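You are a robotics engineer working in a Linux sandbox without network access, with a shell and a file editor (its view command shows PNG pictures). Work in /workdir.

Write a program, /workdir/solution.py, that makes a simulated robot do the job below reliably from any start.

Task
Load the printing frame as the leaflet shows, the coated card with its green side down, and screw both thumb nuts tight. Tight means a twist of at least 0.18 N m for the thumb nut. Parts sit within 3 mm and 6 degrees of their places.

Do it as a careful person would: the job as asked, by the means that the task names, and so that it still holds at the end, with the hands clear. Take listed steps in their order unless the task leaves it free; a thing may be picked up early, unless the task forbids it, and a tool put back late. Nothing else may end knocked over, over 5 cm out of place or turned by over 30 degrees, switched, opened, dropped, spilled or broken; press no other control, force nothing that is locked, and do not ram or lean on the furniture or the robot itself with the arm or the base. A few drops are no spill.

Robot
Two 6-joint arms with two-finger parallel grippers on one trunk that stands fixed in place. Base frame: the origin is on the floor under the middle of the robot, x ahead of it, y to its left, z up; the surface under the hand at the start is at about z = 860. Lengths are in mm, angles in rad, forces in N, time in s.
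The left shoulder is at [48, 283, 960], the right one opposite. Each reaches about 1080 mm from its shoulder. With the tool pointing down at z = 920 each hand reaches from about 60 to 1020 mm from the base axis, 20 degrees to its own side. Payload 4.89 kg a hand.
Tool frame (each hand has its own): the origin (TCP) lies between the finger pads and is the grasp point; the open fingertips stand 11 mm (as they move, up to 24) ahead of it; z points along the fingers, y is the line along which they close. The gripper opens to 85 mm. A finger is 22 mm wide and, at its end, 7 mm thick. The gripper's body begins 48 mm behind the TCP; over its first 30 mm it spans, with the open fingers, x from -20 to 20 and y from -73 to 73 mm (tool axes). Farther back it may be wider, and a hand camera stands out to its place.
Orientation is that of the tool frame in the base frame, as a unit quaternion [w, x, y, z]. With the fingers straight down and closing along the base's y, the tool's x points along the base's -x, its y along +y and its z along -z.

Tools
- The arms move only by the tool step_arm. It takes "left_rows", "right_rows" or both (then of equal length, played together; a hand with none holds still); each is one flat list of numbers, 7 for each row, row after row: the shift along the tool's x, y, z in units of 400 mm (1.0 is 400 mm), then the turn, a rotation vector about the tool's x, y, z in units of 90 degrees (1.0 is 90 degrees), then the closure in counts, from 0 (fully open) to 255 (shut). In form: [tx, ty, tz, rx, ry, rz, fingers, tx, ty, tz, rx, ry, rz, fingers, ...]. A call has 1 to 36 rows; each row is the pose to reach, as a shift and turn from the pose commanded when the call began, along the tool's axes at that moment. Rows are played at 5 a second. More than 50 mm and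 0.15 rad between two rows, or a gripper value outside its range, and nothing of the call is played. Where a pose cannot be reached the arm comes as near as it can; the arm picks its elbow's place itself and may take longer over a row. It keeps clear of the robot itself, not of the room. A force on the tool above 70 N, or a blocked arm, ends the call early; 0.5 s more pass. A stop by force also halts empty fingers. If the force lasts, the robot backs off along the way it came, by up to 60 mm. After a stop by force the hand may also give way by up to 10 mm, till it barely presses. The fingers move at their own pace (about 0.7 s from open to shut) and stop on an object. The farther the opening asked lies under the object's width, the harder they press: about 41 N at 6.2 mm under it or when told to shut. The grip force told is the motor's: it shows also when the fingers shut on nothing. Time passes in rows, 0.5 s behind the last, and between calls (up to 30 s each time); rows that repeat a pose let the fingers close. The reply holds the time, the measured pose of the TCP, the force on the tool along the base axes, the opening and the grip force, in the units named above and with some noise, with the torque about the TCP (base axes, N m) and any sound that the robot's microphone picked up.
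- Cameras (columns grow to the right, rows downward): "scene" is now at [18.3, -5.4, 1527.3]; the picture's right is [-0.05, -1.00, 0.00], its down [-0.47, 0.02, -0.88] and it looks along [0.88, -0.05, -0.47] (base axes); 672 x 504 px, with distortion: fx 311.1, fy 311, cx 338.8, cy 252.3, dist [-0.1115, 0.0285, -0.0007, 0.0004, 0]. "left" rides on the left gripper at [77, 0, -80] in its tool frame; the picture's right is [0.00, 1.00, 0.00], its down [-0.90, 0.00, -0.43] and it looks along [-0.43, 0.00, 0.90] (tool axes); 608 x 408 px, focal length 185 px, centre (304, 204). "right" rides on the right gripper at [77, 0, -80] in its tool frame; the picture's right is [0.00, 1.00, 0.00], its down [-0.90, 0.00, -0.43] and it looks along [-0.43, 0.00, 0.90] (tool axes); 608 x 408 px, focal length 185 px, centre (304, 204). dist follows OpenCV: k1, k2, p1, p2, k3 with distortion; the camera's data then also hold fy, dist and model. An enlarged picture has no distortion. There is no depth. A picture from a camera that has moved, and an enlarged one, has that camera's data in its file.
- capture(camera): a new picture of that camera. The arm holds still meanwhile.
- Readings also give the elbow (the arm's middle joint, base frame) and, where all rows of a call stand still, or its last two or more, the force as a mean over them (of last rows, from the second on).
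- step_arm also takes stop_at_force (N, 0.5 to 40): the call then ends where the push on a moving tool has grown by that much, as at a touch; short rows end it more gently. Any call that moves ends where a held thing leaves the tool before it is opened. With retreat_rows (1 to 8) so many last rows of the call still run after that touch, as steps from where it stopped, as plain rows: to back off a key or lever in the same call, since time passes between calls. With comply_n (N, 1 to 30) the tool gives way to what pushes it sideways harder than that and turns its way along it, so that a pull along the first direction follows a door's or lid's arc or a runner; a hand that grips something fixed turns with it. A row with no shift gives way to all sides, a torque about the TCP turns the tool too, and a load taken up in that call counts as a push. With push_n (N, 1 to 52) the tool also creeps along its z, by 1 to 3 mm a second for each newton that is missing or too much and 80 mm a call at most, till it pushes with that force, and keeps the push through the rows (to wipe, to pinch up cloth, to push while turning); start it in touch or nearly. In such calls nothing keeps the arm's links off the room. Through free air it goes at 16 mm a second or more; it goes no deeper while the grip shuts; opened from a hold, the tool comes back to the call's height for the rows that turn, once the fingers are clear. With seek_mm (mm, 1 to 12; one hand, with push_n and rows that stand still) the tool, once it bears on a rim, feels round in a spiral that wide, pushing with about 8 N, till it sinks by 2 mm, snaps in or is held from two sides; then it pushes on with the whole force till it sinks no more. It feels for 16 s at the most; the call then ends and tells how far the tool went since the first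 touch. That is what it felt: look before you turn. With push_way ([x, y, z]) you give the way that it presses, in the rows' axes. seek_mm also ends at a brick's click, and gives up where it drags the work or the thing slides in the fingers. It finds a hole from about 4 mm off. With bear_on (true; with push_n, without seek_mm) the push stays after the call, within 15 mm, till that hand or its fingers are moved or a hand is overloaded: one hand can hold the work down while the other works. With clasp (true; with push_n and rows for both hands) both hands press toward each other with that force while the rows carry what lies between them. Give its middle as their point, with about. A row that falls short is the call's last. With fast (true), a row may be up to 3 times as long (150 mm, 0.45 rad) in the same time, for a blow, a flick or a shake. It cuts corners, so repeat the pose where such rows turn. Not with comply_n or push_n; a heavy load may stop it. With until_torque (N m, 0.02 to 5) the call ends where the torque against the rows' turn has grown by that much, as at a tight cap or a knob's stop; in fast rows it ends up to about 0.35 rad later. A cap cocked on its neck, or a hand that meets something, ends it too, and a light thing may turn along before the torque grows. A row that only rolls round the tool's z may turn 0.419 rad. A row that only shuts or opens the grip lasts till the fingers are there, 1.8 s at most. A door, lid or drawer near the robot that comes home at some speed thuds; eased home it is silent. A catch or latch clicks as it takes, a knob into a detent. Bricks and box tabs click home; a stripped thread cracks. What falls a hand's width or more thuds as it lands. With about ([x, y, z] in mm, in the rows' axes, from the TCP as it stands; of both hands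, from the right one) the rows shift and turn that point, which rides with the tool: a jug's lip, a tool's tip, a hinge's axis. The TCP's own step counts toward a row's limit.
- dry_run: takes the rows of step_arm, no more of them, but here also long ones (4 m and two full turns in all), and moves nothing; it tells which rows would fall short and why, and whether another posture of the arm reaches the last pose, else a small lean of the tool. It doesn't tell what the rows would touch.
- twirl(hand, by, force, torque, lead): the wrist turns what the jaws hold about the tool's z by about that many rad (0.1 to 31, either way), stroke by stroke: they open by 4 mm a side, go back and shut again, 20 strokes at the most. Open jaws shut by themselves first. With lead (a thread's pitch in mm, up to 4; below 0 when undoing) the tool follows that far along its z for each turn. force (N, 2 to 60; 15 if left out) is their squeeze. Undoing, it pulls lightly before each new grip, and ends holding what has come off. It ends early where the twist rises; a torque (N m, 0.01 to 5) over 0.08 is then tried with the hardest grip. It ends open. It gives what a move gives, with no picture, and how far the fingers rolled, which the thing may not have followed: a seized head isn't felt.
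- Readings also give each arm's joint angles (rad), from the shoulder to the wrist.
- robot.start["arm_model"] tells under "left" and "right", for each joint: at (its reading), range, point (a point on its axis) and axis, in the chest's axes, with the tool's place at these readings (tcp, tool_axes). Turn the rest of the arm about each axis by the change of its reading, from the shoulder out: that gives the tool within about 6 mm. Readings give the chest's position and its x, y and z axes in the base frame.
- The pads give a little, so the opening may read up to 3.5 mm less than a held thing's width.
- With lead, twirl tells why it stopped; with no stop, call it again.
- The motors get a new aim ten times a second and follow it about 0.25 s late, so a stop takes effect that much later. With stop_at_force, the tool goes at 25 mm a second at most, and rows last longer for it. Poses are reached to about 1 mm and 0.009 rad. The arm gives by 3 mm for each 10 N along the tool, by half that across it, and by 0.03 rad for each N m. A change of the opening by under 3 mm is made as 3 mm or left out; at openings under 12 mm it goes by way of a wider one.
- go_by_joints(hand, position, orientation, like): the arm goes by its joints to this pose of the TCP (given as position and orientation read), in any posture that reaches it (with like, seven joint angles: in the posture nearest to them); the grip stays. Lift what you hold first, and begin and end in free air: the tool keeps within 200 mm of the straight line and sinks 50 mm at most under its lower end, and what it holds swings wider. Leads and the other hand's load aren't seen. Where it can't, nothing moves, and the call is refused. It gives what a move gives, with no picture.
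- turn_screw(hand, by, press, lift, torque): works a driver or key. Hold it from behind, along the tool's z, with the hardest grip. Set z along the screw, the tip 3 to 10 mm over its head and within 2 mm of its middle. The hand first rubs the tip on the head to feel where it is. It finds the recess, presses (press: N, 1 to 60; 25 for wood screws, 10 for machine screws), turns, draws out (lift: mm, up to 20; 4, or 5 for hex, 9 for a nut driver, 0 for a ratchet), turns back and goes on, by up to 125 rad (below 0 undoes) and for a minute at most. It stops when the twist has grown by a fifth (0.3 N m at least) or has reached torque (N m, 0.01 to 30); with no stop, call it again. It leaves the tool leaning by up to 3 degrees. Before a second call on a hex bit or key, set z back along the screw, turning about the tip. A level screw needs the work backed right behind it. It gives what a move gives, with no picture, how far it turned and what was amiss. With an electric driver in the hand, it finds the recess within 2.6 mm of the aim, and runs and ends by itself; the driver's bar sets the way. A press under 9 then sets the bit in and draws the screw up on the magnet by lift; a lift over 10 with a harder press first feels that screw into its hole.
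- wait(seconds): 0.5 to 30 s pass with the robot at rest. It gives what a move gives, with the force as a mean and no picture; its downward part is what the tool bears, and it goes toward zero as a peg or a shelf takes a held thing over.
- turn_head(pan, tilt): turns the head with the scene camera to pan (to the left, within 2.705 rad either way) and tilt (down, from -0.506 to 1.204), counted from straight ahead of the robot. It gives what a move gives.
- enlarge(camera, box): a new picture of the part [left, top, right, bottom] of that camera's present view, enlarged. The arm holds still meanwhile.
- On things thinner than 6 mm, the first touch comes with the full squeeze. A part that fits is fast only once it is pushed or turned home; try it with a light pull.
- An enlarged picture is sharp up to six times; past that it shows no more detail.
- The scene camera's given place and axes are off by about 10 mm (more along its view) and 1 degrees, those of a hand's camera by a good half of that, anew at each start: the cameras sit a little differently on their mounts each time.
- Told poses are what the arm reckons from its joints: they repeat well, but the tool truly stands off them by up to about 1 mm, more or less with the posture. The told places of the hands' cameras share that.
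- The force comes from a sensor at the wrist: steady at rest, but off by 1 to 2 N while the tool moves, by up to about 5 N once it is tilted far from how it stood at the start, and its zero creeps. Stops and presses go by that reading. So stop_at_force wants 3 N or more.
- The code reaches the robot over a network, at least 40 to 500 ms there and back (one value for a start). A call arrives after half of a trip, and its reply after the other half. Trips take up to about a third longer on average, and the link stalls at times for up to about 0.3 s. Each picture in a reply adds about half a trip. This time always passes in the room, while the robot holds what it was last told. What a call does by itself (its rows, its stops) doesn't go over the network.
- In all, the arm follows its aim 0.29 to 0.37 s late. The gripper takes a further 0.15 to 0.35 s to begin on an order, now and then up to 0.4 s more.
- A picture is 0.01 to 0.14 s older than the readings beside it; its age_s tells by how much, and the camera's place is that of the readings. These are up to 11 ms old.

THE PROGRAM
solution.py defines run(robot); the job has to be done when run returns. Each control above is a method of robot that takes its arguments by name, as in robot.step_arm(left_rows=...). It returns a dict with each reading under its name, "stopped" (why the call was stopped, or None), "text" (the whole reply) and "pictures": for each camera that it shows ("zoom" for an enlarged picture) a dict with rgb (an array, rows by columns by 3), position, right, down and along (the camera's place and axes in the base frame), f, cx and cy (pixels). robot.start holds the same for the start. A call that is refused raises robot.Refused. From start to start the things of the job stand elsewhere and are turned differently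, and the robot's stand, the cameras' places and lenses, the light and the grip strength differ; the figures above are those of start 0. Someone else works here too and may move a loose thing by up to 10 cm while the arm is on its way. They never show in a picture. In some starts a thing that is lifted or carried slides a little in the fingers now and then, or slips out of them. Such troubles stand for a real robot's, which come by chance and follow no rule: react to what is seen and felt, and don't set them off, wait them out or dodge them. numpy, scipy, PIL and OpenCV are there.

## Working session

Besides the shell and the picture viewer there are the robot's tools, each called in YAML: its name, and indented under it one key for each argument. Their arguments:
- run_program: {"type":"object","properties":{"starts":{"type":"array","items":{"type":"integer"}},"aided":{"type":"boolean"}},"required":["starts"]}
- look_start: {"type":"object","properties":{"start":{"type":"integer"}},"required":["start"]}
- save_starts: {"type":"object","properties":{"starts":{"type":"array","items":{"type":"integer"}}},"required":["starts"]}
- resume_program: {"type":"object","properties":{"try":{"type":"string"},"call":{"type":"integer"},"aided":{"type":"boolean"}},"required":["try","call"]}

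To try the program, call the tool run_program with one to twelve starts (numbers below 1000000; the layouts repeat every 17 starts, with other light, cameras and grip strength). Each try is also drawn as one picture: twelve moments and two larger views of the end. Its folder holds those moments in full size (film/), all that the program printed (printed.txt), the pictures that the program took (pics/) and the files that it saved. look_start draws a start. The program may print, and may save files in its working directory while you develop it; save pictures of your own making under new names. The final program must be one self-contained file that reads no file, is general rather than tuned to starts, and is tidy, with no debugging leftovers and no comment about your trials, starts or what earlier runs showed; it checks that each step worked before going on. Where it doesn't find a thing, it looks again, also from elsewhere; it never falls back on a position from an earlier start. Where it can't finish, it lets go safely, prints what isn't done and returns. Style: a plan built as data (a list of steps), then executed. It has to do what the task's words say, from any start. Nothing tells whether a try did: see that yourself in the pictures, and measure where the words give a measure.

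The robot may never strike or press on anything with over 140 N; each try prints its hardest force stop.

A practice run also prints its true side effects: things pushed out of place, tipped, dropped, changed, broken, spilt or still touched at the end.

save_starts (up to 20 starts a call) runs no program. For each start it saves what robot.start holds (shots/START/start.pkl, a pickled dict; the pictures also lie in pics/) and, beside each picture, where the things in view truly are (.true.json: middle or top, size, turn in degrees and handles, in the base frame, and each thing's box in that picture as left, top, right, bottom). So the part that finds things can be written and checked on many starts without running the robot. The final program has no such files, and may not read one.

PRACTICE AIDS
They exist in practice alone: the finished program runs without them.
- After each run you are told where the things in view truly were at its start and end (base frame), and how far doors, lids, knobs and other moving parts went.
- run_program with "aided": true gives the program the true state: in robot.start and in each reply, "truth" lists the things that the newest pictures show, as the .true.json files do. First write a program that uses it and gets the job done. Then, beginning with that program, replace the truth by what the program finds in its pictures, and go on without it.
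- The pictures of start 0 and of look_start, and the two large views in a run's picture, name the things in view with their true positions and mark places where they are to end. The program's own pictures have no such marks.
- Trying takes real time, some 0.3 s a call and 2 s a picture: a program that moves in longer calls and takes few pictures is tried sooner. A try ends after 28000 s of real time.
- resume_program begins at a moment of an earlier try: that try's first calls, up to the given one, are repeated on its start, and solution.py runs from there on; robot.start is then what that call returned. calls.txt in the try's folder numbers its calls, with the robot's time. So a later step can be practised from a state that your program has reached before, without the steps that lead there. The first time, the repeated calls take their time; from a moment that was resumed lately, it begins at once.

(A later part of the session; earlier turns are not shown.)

View /workdir/runs/002_start0/pics/001_zoom.png

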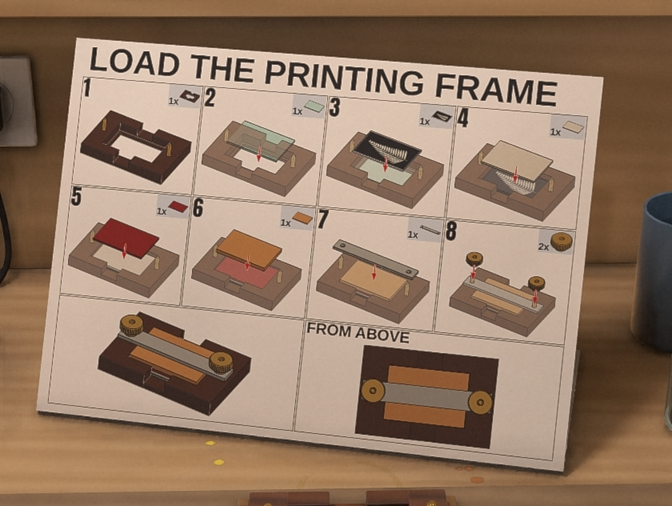

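View /workdir/runs/002_start0/pics/006_zoom.png

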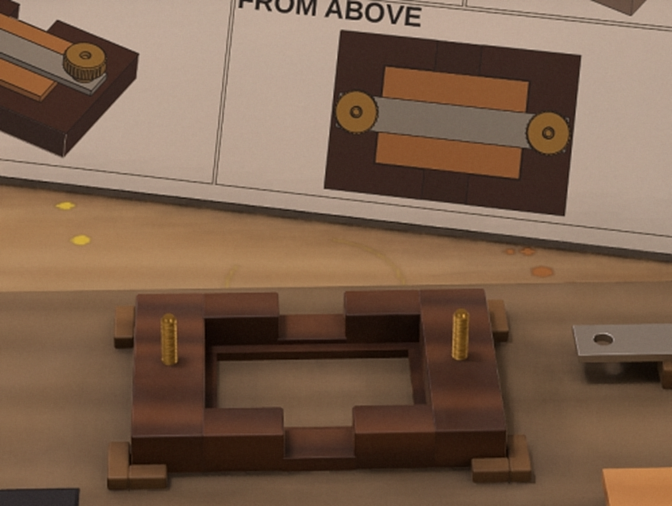

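View /workdir/runs/002_start0/pics/007_zoom.png

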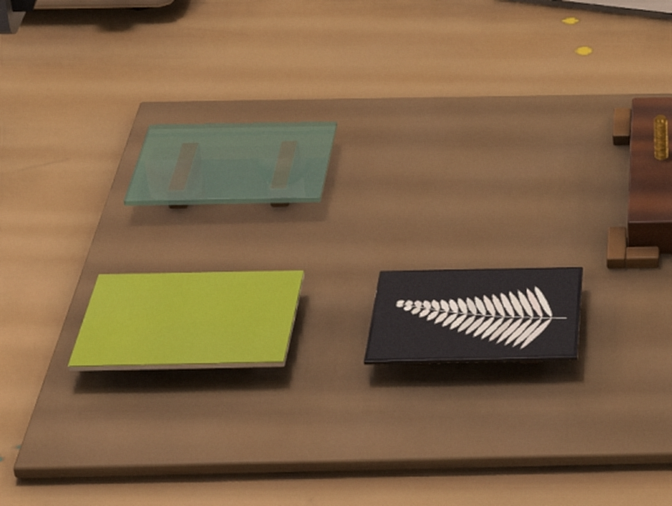

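View /workdir/runs/002_start0/pics/008_zoom.png

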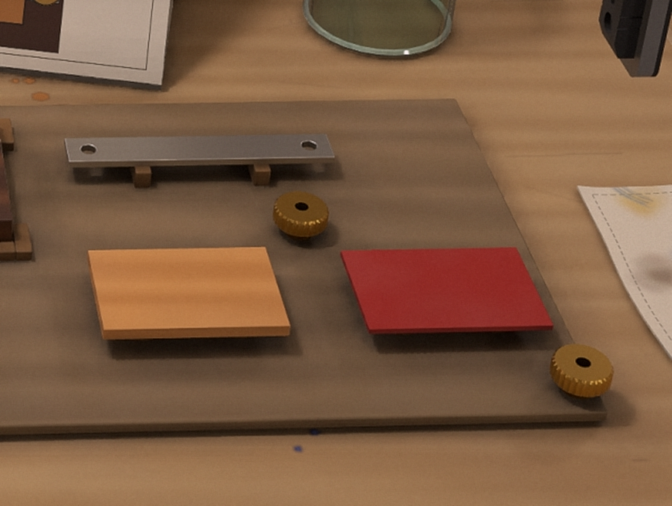

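View /workdir/runs/002_start0/film.png

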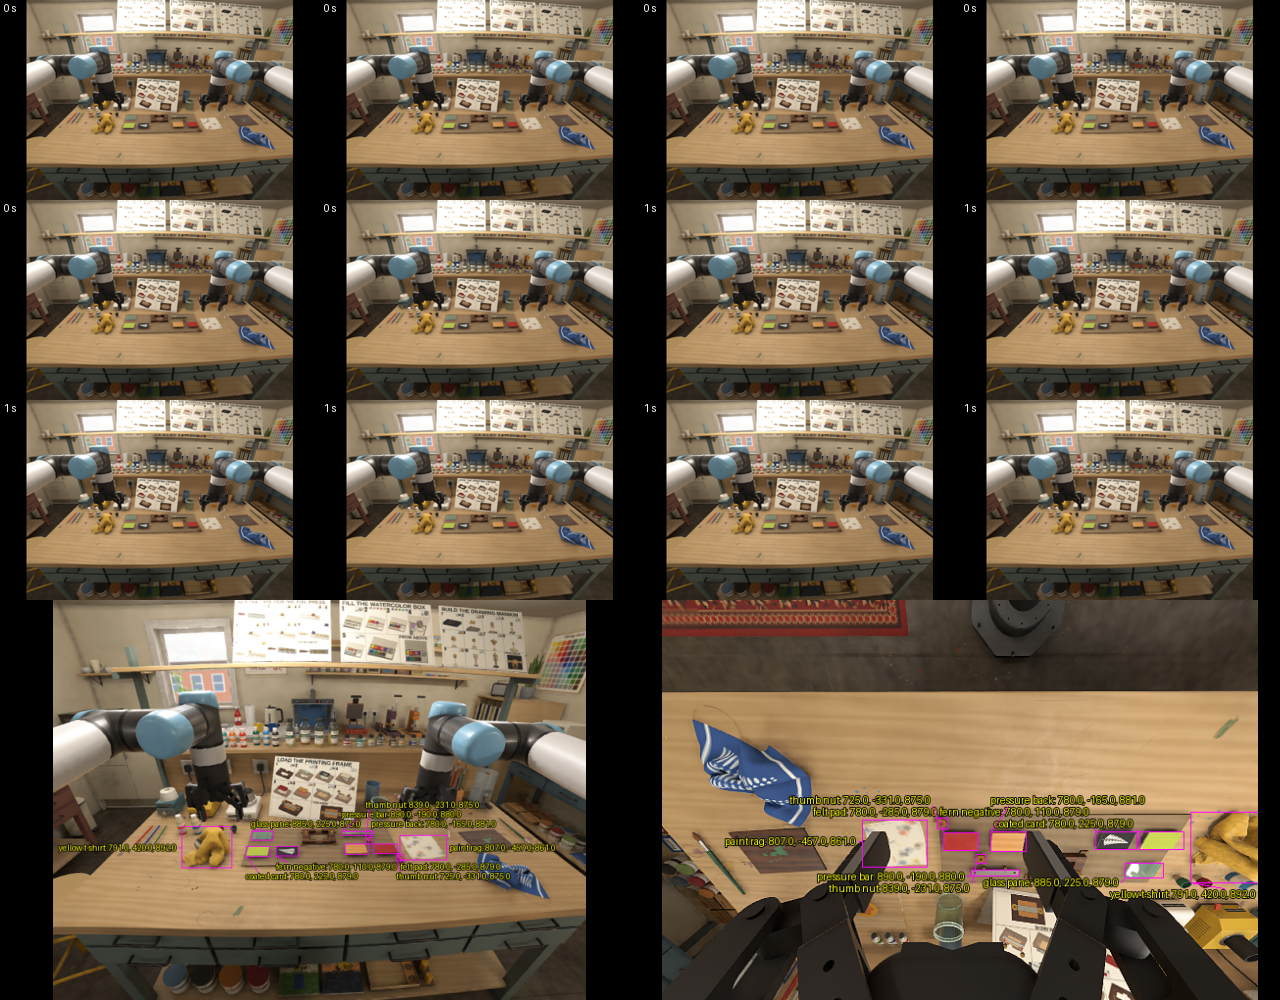

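```bash
cd /workdir; python3 -c "
import json,pickle
for s in range(17):
    d=pickle.load(open(f'shots/{s}/start.pkl','rb'))
    print('==',s,d['left_position'],d['right_position'],d['chest position'],d['chest axes'][0],d['head pan, tilt'],d['pictures']['scene']['position'],d['pictures']['scene']['f'],d['pictures']['left']['f'])
    seen={}
    for c in ('scene','left','right'):
        for t in json.load(open(f'shots/{s}/pics/000_{c}.true.json'))['things']:
            seen[(t['name'],tuple(t['centre']))]=t
    for (n,c),t in seen.items(): print('   ',n,c,t.get('size'),t.get('yaw'),t.get('tilt'),t.get('foot_top_z'))
"
python3 -c "
from PIL import Image
for k in range(3):
    im=Image.new('RGB',(672*3,504*2))
    for i in range(6):
        s=k*6+i
        if s<17: im.paste(Image.open(f'shots/{s}/pics/000_scene.png'),((i%3)*672,(i//3)*504))
    im.save(f'pics/sc{k}.png')
"
```

```text
== 0 [549.3, 242.6, 1185.3] [554.7, -288.7, 1166.2] [0.1, -0.2, 960.0] [1.0, 0.0004, 0.0] [-0.052, 0.494] [  18.3   -5.4 1527.3] 311.1 184.7
    glass pane (885.0, 225.0, 879.0) [84.0, 56.0, 3.0] -90.0 0 [878.0, 881.0]
    fern negative (780.0, 110.0, 879.0) [84.0, 56.0, 2.0] -90.0 0 [878.0, 880.0]
    coated card (780.0, 225.0, 879.0) [84.0, 56.0, 3.0] -90.0 0 [878.0, 881.0]
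    felt pad (780.0, -285.0, 879.0) [84.0, 56.0, 3.0] -90.0 0 [878.0, 881.0]
    pressure back (780.0, -165.0, 881.0) [84.0, 56.0, 6.0] -90.0 0 [878.0, 884.0]
    pressure bar (890.0, -190.0, 880.0) [134.0, 20.0, 4.0] -90.0 0 [878.0, 882.0]
    thumb nut (839.0, -231.0, 875.0) [26.0, 26.0, 15.0] -97.0 0 [868.0, 883.0]
    thumb nut (725.0, -331.0, 875.0) [26.0, 26.0, 15.0] 2.0 0 [868.0, 883.0]
    yellow t-shirt (791.0, 420.0, 892.0) None None None None
    paint rag (807.0, -457.0, 861.0) None None None None
== 1 [524.7, 197.1, 1190.1] [526.2, -193.6, 1160.9] [-0.2, -0.1, 960.0] [1.0, 0.0, 0.0] [0.038, 0.689] [  10.8    3.8 1507.4] 321.8 184.7
    glass pane (885.0, 275.0, 879.0) [84.0, 56.0, 3.0] -90.0 0 [878.0, 881.0]
    fern negative (780.0, 160.0, 879.0) [84.0, 56.0, 2.0] -90.0 0 [878.0, 880.0]
    coated card (780.0, 275.0, 879.0) [84.0, 56.0, 3.0] -90.0 0 [878.0, 881.0]
    felt pad (780.0, -235.0, 879.0) [84.0, 56.0, 3.0] -90.0 0 [878.0, 881.0]
    pressure back (780.0, -115.0, 881.0) [84.0, 56.0, 6.0] -90.0 0 [878.0, 884.0]
    pressure bar (890.0, -140.0, 880.0) [134.0, 20.0, 4.0] -90.0 0 [878.0, 882.0]
    thumb nut (701.0, -227.0, 868.0) [26.0, 26.0, 15.0] 49.0 7 [859.0, 878.0]
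    thumb nut (939.0, -154.0, 875.0) [26.0, 26.0, 15.0] 165.0 0 [868.0, 883.0]
== 2 [572.6, 364.0, 1151.8] [583.2, -213.4, 1109.7] [0.0, -0.1, 959.9] [1.0, 0.0, 0.0] [0.147, 0.719] [   8.5   14.  1504.6] 329.1 184.7
    glass pane (885.0, 325.0, 879.0) [84.0, 56.0, 3.0] -90.0 0 [878.0, 881.0]
    fern negative (780.0, 210.0, 879.0) [84.0, 56.0, 2.0] -90.0 0 [878.0, 880.0]
    coated card (780.0, 325.0, 879.0) [84.0, 56.0, 3.0] -90.0 0 [878.0, 881.0]
    felt pad (780.0, -185.0, 879.0) [84.0, 56.0, 3.0] -90.0 0 [878.0, 881.0]
    pressure back (780.0, -65.0, 881.0) [84.0, 56.0, 6.0] -90.0 0 [878.0, 884.0]
    pressure bar (890.0, -90.0, 880.0) [134.0, 20.0, 4.0] -90.0 0 [878.0, 882.0]
    thumb nut (701.0, -111.0, 868.0) [26.0, 26.0, 15.0] -162.0 7 [859.0, 878.0]
    thumb nut (959.0, -90.0, 868.0) [26.0, 26.0, 15.0] -37.0 7 [859.0, 878.0]
    paint rag (806.0, -358.0, 861.0) None None None None
    yellow t-shirt (792.0, 520.0, 892.0) None None None None
    printing frame parts board (830.0, 70.0, 869.0) [620.0, 240.0, 18.0] -90.0 0 [860.0, 878.0]
== 3 [547.2, 308.1, 1138.4] [525.8, -193.8, 1154.7] [-0.0, -0.1, 960.2] [1.0, 0.0, 0.0] [-0.073, 0.731] [   8.6   -7.1 1503.4] 369.9 184.7
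    glass pane (835.0, 275.0, 879.0) [84.0, 56.0, 3.0] -90.0 0 [878.0, 881.0]
    fern negative (730.0, 160.0, 879.0) [84.0, 56.0, 2.0] -90.0 0 [878.0, 880.0]
    coated card (730.0, 275.0, 879.0) [84.0, 56.0, 3.0] -90.0 0 [878.0, 881.0]
    felt pad (730.0, -235.0, 879.0) [84.0, 56.0, 3.0] -90.0 0 [878.0, 881.0]
    pressure back (730.0, -115.0, 881.0) [84.0, 56.0, 6.0] -90.0 0 [878.0, 884.0]
    pressure bar (840.0, -140.0, 880.0) [134.0, 20.0, 4.0] -90.0 0 [878.0, 882.0]
    thumb nut (652.0, -211.0, 870.0) [26.0, 26.0, 15.0] 117.0 49 [852.0, 889.0]
    thumb nut (829.0, -304.0, 867.0) [26.0, 26.0, 15.0] 125.0 0 [860.0, 875.0]
    yellow t-shirt (742.0, 470.0, 892.0) None None None None
    paint rag (756.0, -408.0, 861.0) None None None None
    airbrush colour cup (880.0, 410.0, 876.0) [28.0, 28.0, 32.0] 90.0 0 [860.0, 892.0]
    printing frame parts board (780.0, 20.0, 869.0) [620.0, 240.0, 18.0] -90.0 0 [860.0, 878.0]
== 4 [520.6, 207.5, 1117.3] [534.3, -170.4, 1187.7] [0.1, 0.1, 959.8] [1.0, 0.0, 0.0] [-0.033, 0.522] [  17.5   -3.3 1524.2] 378.7 184.7
    glass pane (835.0, 275.0, 879.0) [84.0, 56.0, 3.0] -90.0 0 [878.0, 881.0]
    fern negative (730.0, 160.0, 879.0) [84.0, 56.0, 2.0] -90.0 0 [878.0, 880.0]
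    coated card (730.0, 275.0, 879.0) [84.0, 56.0, 3.0] -90.0 0 [878.0, 881.0]
    felt pad (730.0, -235.0, 879.0) [84.0, 56.0, 3.0] -90.0 0 [878.0, 881.0]
    pressure back (730.0, -115.0, 881.0) [84.0, 56.0, 6.0] -90.0 0 [878.0, 884.0]
    pressure bar (840.0, -140.0, 880.0) [134.0, 20.0, 4.0] -90.0 0 [878.0, 882.0]
    thumb nut (898.0, -193.0, 875.0) [26.0, 26.0, 15.0] 3.0 0 [868.0, 883.0]
    thumb nut (695.0, -30.0, 875.0) [26.0, 26.0, 15.0] 2.0 0 [868.0, 883.0]
    printing frame parts board (780.0, 20.0, 869.0) [620.0, 240.0, 18.0] -90.0 0 [860.0, 878.0]
    yellow t-shirt (742.0, 470.0, 892.0) None None None None
    printing frame (825.0, 30.0, 887.0) [140.0, 92.0, 39.0] -90.0 0 [868.0, 907.0]
== 5 [522.7, 201.6, 1205.9] [507.8, -236.6, 1207.4] [-0.0, 0.1, 960.0] [1.0, 0.0, 0.0] [0.066, 0.686] [  10.9    6.4 1507.7] 372.0 184.7
    glass pane (835.0, 275.0, 879.0) [84.0, 56.0, 3.0] -90.0 0 [878.0, 881.0]
    fern negative (730.0, 160.0, 879.0) [84.0, 56.0, 2.0] -90.0 0 [878.0, 880.0]
    coated card (730.0, 275.0, 879.0) [84.0, 56.0, 3.0] -90.0 0 [878.0, 881.0]
    felt pad (730.0, -235.0, 879.0) [84.0, 56.0, 3.0] -90.0 0 [878.0, 881.0]
    pressure back (730.0, -115.0, 881.0) [84.0, 56.0, 6.0] -90.0 0 [878.0, 884.0]
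    pressure bar (840.0, -140.0, 880.0) [134.0, 20.0, 4.0] -90.0 0 [878.0, 882.0]
    thumb nut (826.0, -273.0, 875.0) [26.0, 26.0, 15.0] 86.0 0 [868.0, 883.0]
    thumb nut (915.0, -112.0, 867.0) [26.0, 26.0, 15.0] 105.0 0 [860.0, 875.0]
== 6 [504.2, 244.3, 1172.9] [533.9, -168.8, 1165.6] [0.1, -0.2, 960.1] [1.0, 0.0, 0.0] [0.101, 0.728] [   8.6    9.7 1503.7] 319.3 184.7
    glass pane (835.0, 275.0, 879.0) [84.0, 56.0, 3.0] -90.0 0 [878.0, 881.0]
    fern negative (730.0, 160.0, 879.0) [84.0, 56.0, 2.0] -90.0 0 [878.0, 880.0]
    coated card (730.0, 275.0, 879.0) [84.0, 56.0, 3.0] -90.0 0 [878.0, 881.0]
    felt pad (730.0, -235.0, 879.0) [84.0, 56.0, 3.0] -90.0 0 [878.0, 881.0]
    pressure back (730.0, -115.0, 881.0) [84.0, 56.0, 6.0] -90.0 0 [878.0, 884.0]
    pressure bar (840.0, -140.0, 880.0) [134.0, 20.0, 4.0] -90.0 0 [878.0, 882.0]
    thumb nut (892.0, -288.0, 875.0) [26.0, 26.0, 15.0] -83.0 0 [868.0, 883.0]
    thumb nut (880.0, -223.0, 875.0) [26.0, 26.0, 15.0] -14.0 0 [868.0, 883.0]
    yellow t-shirt (742.0, 470.0, 892.0) None None None None
    printing frame parts board (780.0, 20.0, 869.0) [620.0, 240.0, 18.0] -90.0 0 [860.0, 878.0]
    paint rag (756.0, -408.0, 861.0) None None None None
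== 7 [581.1, 331.2, 1147.3] [530.9, -177.5, 1166.7] [0.1, 0.0, 960.1] [1.0, 0.0, 0.0] [0.192, 0.492] [  16.5   20.  1527.4] 289.8 184.7
    glass pane (835.0, 275.0, 879.0) [84.0, 56.0, 3.0] -90.0 0 [878.0, 881.0]
    fern negative (730.0, 160.0, 879.0) [84.0, 56.0, 2.0] -90.0 0 [878.0, 880.0]
    coated card (730.0, 275.0, 879.0) [84.0, 56.0, 3.0] -90.0 0 [878.0, 881.0]
    felt pad (730.0, -235.0, 879.0) [84.0, 56.0, 3.0] -90.0 0 [878.0, 881.0]
    pressure back (730.0, -115.0, 881.0) [84.0, 56.0, 6.0] -90.0 0 [878.0, 884.0]
    pressure bar (840.0, -140.0, 880.0) [134.0, 20.0, 4.0] -90.0 0 [878.0, 882.0]
    thumb nut (909.0, -57.0, 870.0) [26.0, 26.0, 15.0] -106.0 47 [853.0, 887.0]
    thumb nut (914.0, -195.0, 867.0) [26.0, 26.0, 15.0] 88.0 0 [860.0, 875.0]
    yellow t-shirt (742.0, 470.0, 892.0) None None None None
    airbrush colour cup (880.0, 410.0, 876.0) [28.0, 28.0, 32.0] 90.0 0 [860.0, 892.0]
    airbrush colour cup (880.0, 470.0, 876.0) [28.0, 28.0, 32.0] 90.0 0 [860.0, 892.0]
    printing frame parts board (780.0, 20.0, 869.0) [620.0, 240.0, 18.0] -90.0 0 [860.0, 878.0]
    paint rag (756.0, -408.0, 861.0) None None None None
== 8 [475.1, 367.0, 1178.6] [548.8, -113.3, 1110.1] [0.2, 0.1, 960.0] [1.0, 0.0, 0.0] [0.063, 0.663] [  12.     6.3 1509.9] 335.2 184.7
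    glass pane (885.0, 325.0, 879.0) [84.0, 56.0, 3.0] -90.0 0 [878.0, 881.0]
    fern negative (780.0, 210.0, 879.0) [84.0, 56.0, 2.0] -90.0 0 [878.0, 880.0]
    coated card (780.0, 325.0, 879.0) [84.0, 56.0, 3.0] -90.0 0 [878.0, 881.0]
    felt pad (780.0, -185.0, 879.0) [84.0, 56.0, 3.0] -90.0 0 [878.0, 881.0]
    pressure back (780.0, -65.0, 881.0) [84.0, 56.0, 6.0] -90.0 0 [878.0, 884.0]
    pressure bar (890.0, -90.0, 880.0) [134.0, 20.0, 4.0] -90.0 0 [878.0, 882.0]
    thumb nut (778.0, 45.0, 875.0) [26.0, 26.0, 15.0] -144.0 0 [868.0, 883.0]
    thumb nut (697.0, -141.0, 873.0) [26.0, 26.0, 15.0] 96.0 90 [857.0, 888.0]
    printing frame parts board (830.0, 70.0, 869.0) [620.0, 240.0, 18.0] -90.0 0 [860.0, 878.0]
    paint rag (806.0, -358.0, 861.0) None None None None
    printing frame (875.0, 80.0, 888.0) [140.0, 92.0, 39.0] -90.0 0 [868.0, 907.0]
== 9 [522.4, 204.7, 1179.7] [514.0, -223.3, 1177.8] [0.0, -0.1, 959.9] [1.0, 0.0, 0.0] [-0.049, 0.588] [  15.2   -4.9 1517.6] 383.7 184.7
    glass pane (835.0, 175.0, 879.0) [84.0, 56.0, 3.0] -90.0 0 [878.0, 881.0]
    fern negative (730.0, 60.0, 879.0) [84.0, 56.0, 2.0] -90.0 0 [878.0, 880.0]
    coated card (730.0, 175.0, 879.0) [84.0, 56.0, 3.0] -90.0 0 [878.0, 881.0]
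    felt pad (730.0, -335.0, 879.0) [84.0, 56.0, 3.0] -90.0 0 [878.0, 881.0]
    pressure back (730.0, -215.0, 881.0) [84.0, 56.0, 6.0] -90.0 0 [878.0, 884.0]
    pressure bar (840.0, -240.0, 880.0) [134.0, 20.0, 4.0] -90.0 0 [878.0, 882.0]
    thumb nut (743.0, -93.0, 875.0) [26.0, 26.0, 15.0] -2.0 0 [868.0, 883.0]
    thumb nut (887.0, -194.0, 875.0) [26.0, 26.0, 15.0] -85.0 0 [868.0, 883.0]
    yellow t-shirt (742.0, 370.0, 892.0) None None None None
    printing frame parts board (780.0, -80.0, 869.0) [620.0, 240.0, 18.0] -90.0 0 [860.0, 878.0]
== 10 [486.7, 279.5, 1207.9] [533.5, -170.1, 1177.3] [-0.0, -0.0, 959.9] [1.0, 0.0, 0.0] [-0.042, 0.555] [  16.4   -4.3 1520.8] 347.2 184.7
    glass pane (885.0, 275.0, 879.0) [84.0, 56.0, 3.0] -90.0 0 [878.0, 881.0]
    fern negative (780.0, 160.0, 879.0) [84.0, 56.0, 2.0] -90.0 0 [878.0, 880.0]
    coated card (780.0, 275.0, 879.0) [84.0, 56.0, 3.0] -90.0 0 [878.0, 881.0]
    felt pad (780.0, -235.0, 879.0) [84.0, 56.0, 3.0] -90.0 0 [878.0, 881.0]
    pressure back (780.0, -115.0, 881.0) [84.0, 56.0, 6.0] -90.0 0 [878.0, 884.0]
    pressure bar (890.0, -140.0, 880.0) [134.0, 20.0, 4.0] -90.0 0 [878.0, 882.0]
    thumb nut (786.0, -27.0, 875.0) [26.0, 26.0, 15.0] 57.0 0 [868.0, 883.0]
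    thumb nut (940.0, -111.0, 875.0) [26.0, 26.0, 15.0] 84.0 0 [868.0, 883.0]
== 11 [446.2, 161.3, 1210.1] [507.8, -237.9, 1207.9] [-0.1, 0.1, 960.0] [1.0, 0.0, 0.0] [-0.01, 0.695] [ 1.0700e+01 -1.0000e+00  1.5069e+03] 303.1 184.7
    glass pane (885.0, 225.0, 879.0) [84.0, 56.0, 3.0] -90.0 0 [878.0, 881.0]
    fern negative (780.0, 110.0, 879.0) [84.0, 56.0, 2.0] -90.0 0 [878.0, 880.0]
    coated card (780.0, 225.0, 879.0) [84.0, 56.0, 3.0] -90.0 0 [878.0, 881.0]
    felt pad (780.0, -285.0, 879.0) [84.0, 56.0, 3.0] -90.0 0 [878.0, 881.0]
    pressure back (780.0, -165.0, 881.0) [84.0, 56.0, 6.0] -90.0 0 [878.0, 884.0]
    pressure bar (890.0, -190.0, 880.0) [134.0, 20.0, 4.0] -90.0 0 [878.0, 882.0]
    thumb nut (703.0, -271.0, 871.0) [26.0, 26.0, 15.0] 112.0 56 [852.0, 891.0]
    thumb nut (717.0, -360.0, 873.0) [26.0, 26.0, 15.0] -1.0 90 [857.0, 888.0]
== 12 [503.0, 333.3, 1150.4] [540.8, -147.2, 1153.7] [0.0, -0.2, 960.1] [1.0, 0.0, 0.0] [-0.066, 0.7] [  12.7   -6.4 1504.3] 304.4 184.7
    glass pane (835.0, 275.0, 879.0) [84.0, 56.0, 3.0] -90.0 0 [878.0, 881.0]
    fern negative (730.0, 160.0, 879.0) [84.0, 56.0, 2.0] -90.0 0 [878.0, 880.0]
    coated card (730.0, 275.0, 879.0) [84.0, 56.0, 3.0] -90.0 0 [878.0, 881.0]
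    felt pad (730.0, -235.0, 879.0) [84.0, 56.0, 3.0] -90.0 0 [878.0, 881.0]
    pressure back (730.0, -115.0, 881.0) [84.0, 56.0, 6.0] -90.0 0 [878.0, 884.0]
    pressure bar (840.0, -140.0, 880.0) [134.0, 20.0, 4.0] -90.0 0 [878.0, 882.0]
    thumb nut (689.0, -29.0, 875.0) [26.0, 26.0, 15.0] 131.0 0 [868.0, 883.0]
    thumb nut (645.0, -295.0, 867.0) [26.0, 26.0, 15.0] 52.0 0 [860.0, 875.0]
    yellow t-shirt (742.0, 470.0, 892.0) None None None None
    printing frame parts board (780.0, 20.0, 869.0) [620.0, 240.0, 18.0] -90.0 0 [860.0, 878.0]
    printing frame (825.0, 30.0, 887.0) [140.0, 92.0, 39.0] -90.0 0 [868.0, 907.0]
    paint rag (756.0, -408.0, 861.0) None None None None
== 13 [511.0, 230.4, 1199.2] [500.7, -252.3, 1116.4] [0.0, -0.0, 960.0] [1.0, 0.0, 0.0] [-0.091, 0.648] [  12.5   -9.  1511.6] 323.3 184.7
    glass pane (885.0, 225.0, 879.0) [84.0, 56.0, 3.0] -90.0 0 [878.0, 881.0]
    fern negative (780.0, 110.0, 879.0) [84.0, 56.0, 2.0] -90.0 0 [878.0, 880.0]
    coated card (780.0, 225.0, 879.0) [84.0, 56.0, 3.0] -90.0 0 [878.0, 881.0]
    felt pad (780.0, -285.0, 879.0) [84.0, 56.0, 3.0] -90.0 0 [878.0, 881.0]
    pressure back (780.0, -165.0, 881.0) [84.0, 56.0, 6.0] -90.0 0 [878.0, 884.0]
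    pressure bar (890.0, -190.0, 880.0) [134.0, 20.0, 4.0] -90.0 0 [878.0, 882.0]
    thumb nut (835.0, -263.0, 875.0) [26.0, 26.0, 15.0] -6.0 0 [868.0, 883.0]
    thumb nut (844.0, -313.0, 875.0) [26.0, 26.0, 15.0] 34.0 0 [868.0, 883.0]
    paint rag (806.0, -458.0, 861.0) None None None None
== 14 [455.6, 131.4, 1212.6] [581.6, -284.1, 1135.3] [0.1, -0.2, 960.0] [1.0, 0.0, 0.0] [0.0, 0.634] [ 1.3500e+01 -1.0000e-01  1.5129e+03] 368.4 184.7
    glass pane (835.0, 225.0, 879.0) [84.0, 56.0, 3.0] -90.0 0 [878.0, 881.0]
    fern negative (730.0, 110.0, 879.0) [84.0, 56.0, 2.0] -90.0 0 [878.0, 880.0]
    coated card (730.0, 225.0, 879.0) [84.0, 56.0, 3.0] -90.0 0 [878.0, 881.0]
    felt pad (730.0, -285.0, 879.0) [84.0, 56.0, 3.0] -90.0 0 [878.0, 881.0]
    pressure back (730.0, -165.0, 881.0) [84.0, 56.0, 6.0] -90.0 0 [878.0, 884.0]
    pressure bar (840.0, -190.0, 880.0) [134.0, 20.0, 4.0] -90.0 0 [878.0, 882.0]
    thumb nut (870.0, -351.0, 868.0) [26.0, 26.0, 15.0] -180.0 6 [859.0, 877.0]
    thumb nut (892.0, -218.0, 875.0) [26.0, 26.0, 15.0] -81.0 0 [868.0, 883.0]
    paint rag (756.0, -458.0, 861.0) None None None None
    printing frame parts board (780.0, -30.0, 869.0) [620.0, 240.0, 18.0] -90.0 0 [860.0, 878.0]
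    printing frame (825.0, -20.0, 888.0) [140.0, 92.0, 39.0] -90.0 0 [868.0, 907.0]
== 15 [513.0, 225.6, 1142.5] [595.3, -313.2, 1167.3] [0.2, 0.2, 960.1] [1.0, 0.0004, 0.0] [-0.063, 0.663] [  12.    -6.2 1510.1] 361.5 184.7
    glass pane (835.0, 175.0, 879.0) [84.0, 56.0, 3.0] -90.0 0 [878.0, 881.0]
    fern negative (730.0, 60.0, 879.0) [84.0, 56.0, 2.0] -90.0 0 [878.0, 880.0]
    coated card (730.0, 175.0, 879.0) [84.0, 56.0, 3.0] -90.0 0 [878.0, 881.0]
    felt pad (730.0, -335.0, 879.0) [84.0, 56.0, 3.0] -90.0 0 [878.0, 881.0]
    pressure back (730.0, -215.0, 881.0) [84.0, 56.0, 6.0] -90.0 0 [878.0, 884.0]
    pressure bar (840.0, -240.0, 880.0) [134.0, 20.0, 4.0] -90.0 0 [878.0, 882.0]
    thumb nut (913.0, -225.0, 873.0) [26.0, 26.0, 15.0] -90.0 90 [854.0, 891.0]
    thumb nut (889.0, -403.0, 873.0) [26.0, 26.0, 15.0] -179.0 90 [857.0, 888.0]
    yellow t-shirt (741.0, 370.0, 892.0) None None None None
    paint rag (757.0, -507.0, 861.0) None None None None
    printing frame parts board (780.0, -80.0, 869.0) [620.0, 240.0, 18.0] -90.0 0 [860.0, 878.0]
    printing frame (825.0, -70.0, 888.0) [140.0, 92.0, 39.0] -90.0 0 [868.0, 907.0]
== 16 [525.1, 197.4, 1173.1] [499.8, -253.6, 1210.2] [-0.0, -0.1, 960.1] [1.0, 0.0, 0.0] [-0.066, 0.593] [  14.9   -6.8 1517. ] 391.7 184.7
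    glass pane (835.0, 175.0, 879.0) [84.0, 56.0, 3.0] -90.0 0 [878.0, 881.0]
    fern negative (730.0, 60.0, 879.0) [84.0, 56.0, 2.0] -90.0 0 [878.0, 880.0]
    coated card (730.0, 175.0, 879.0) [84.0, 56.0, 3.0] -90.0 0 [878.0, 881.0]
    felt pad (730.0, -335.0, 879.0) [84.0, 56.0, 3.0] -90.0 0 [878.0, 881.0]
    pressure back (730.0, -215.0, 881.0) [84.0, 56.0, 6.0] -90.0 0 [878.0, 884.0]
    pressure bar (840.0, -240.0, 880.0) [134.0, 20.0, 4.0] -90.0 0 [878.0, 882.0]
    thumb nut (888.0, -358.0, 875.0) [26.0, 26.0, 15.0] -9.0 0 [868.0, 883.0]
    thumb nut (885.0, -433.0, 867.0) [26.0, 26.0, 15.0] 18.0 0 [860.0, 875.0]
    yellow t-shirt (742.0, 370.0, 892.0) None None None None
```

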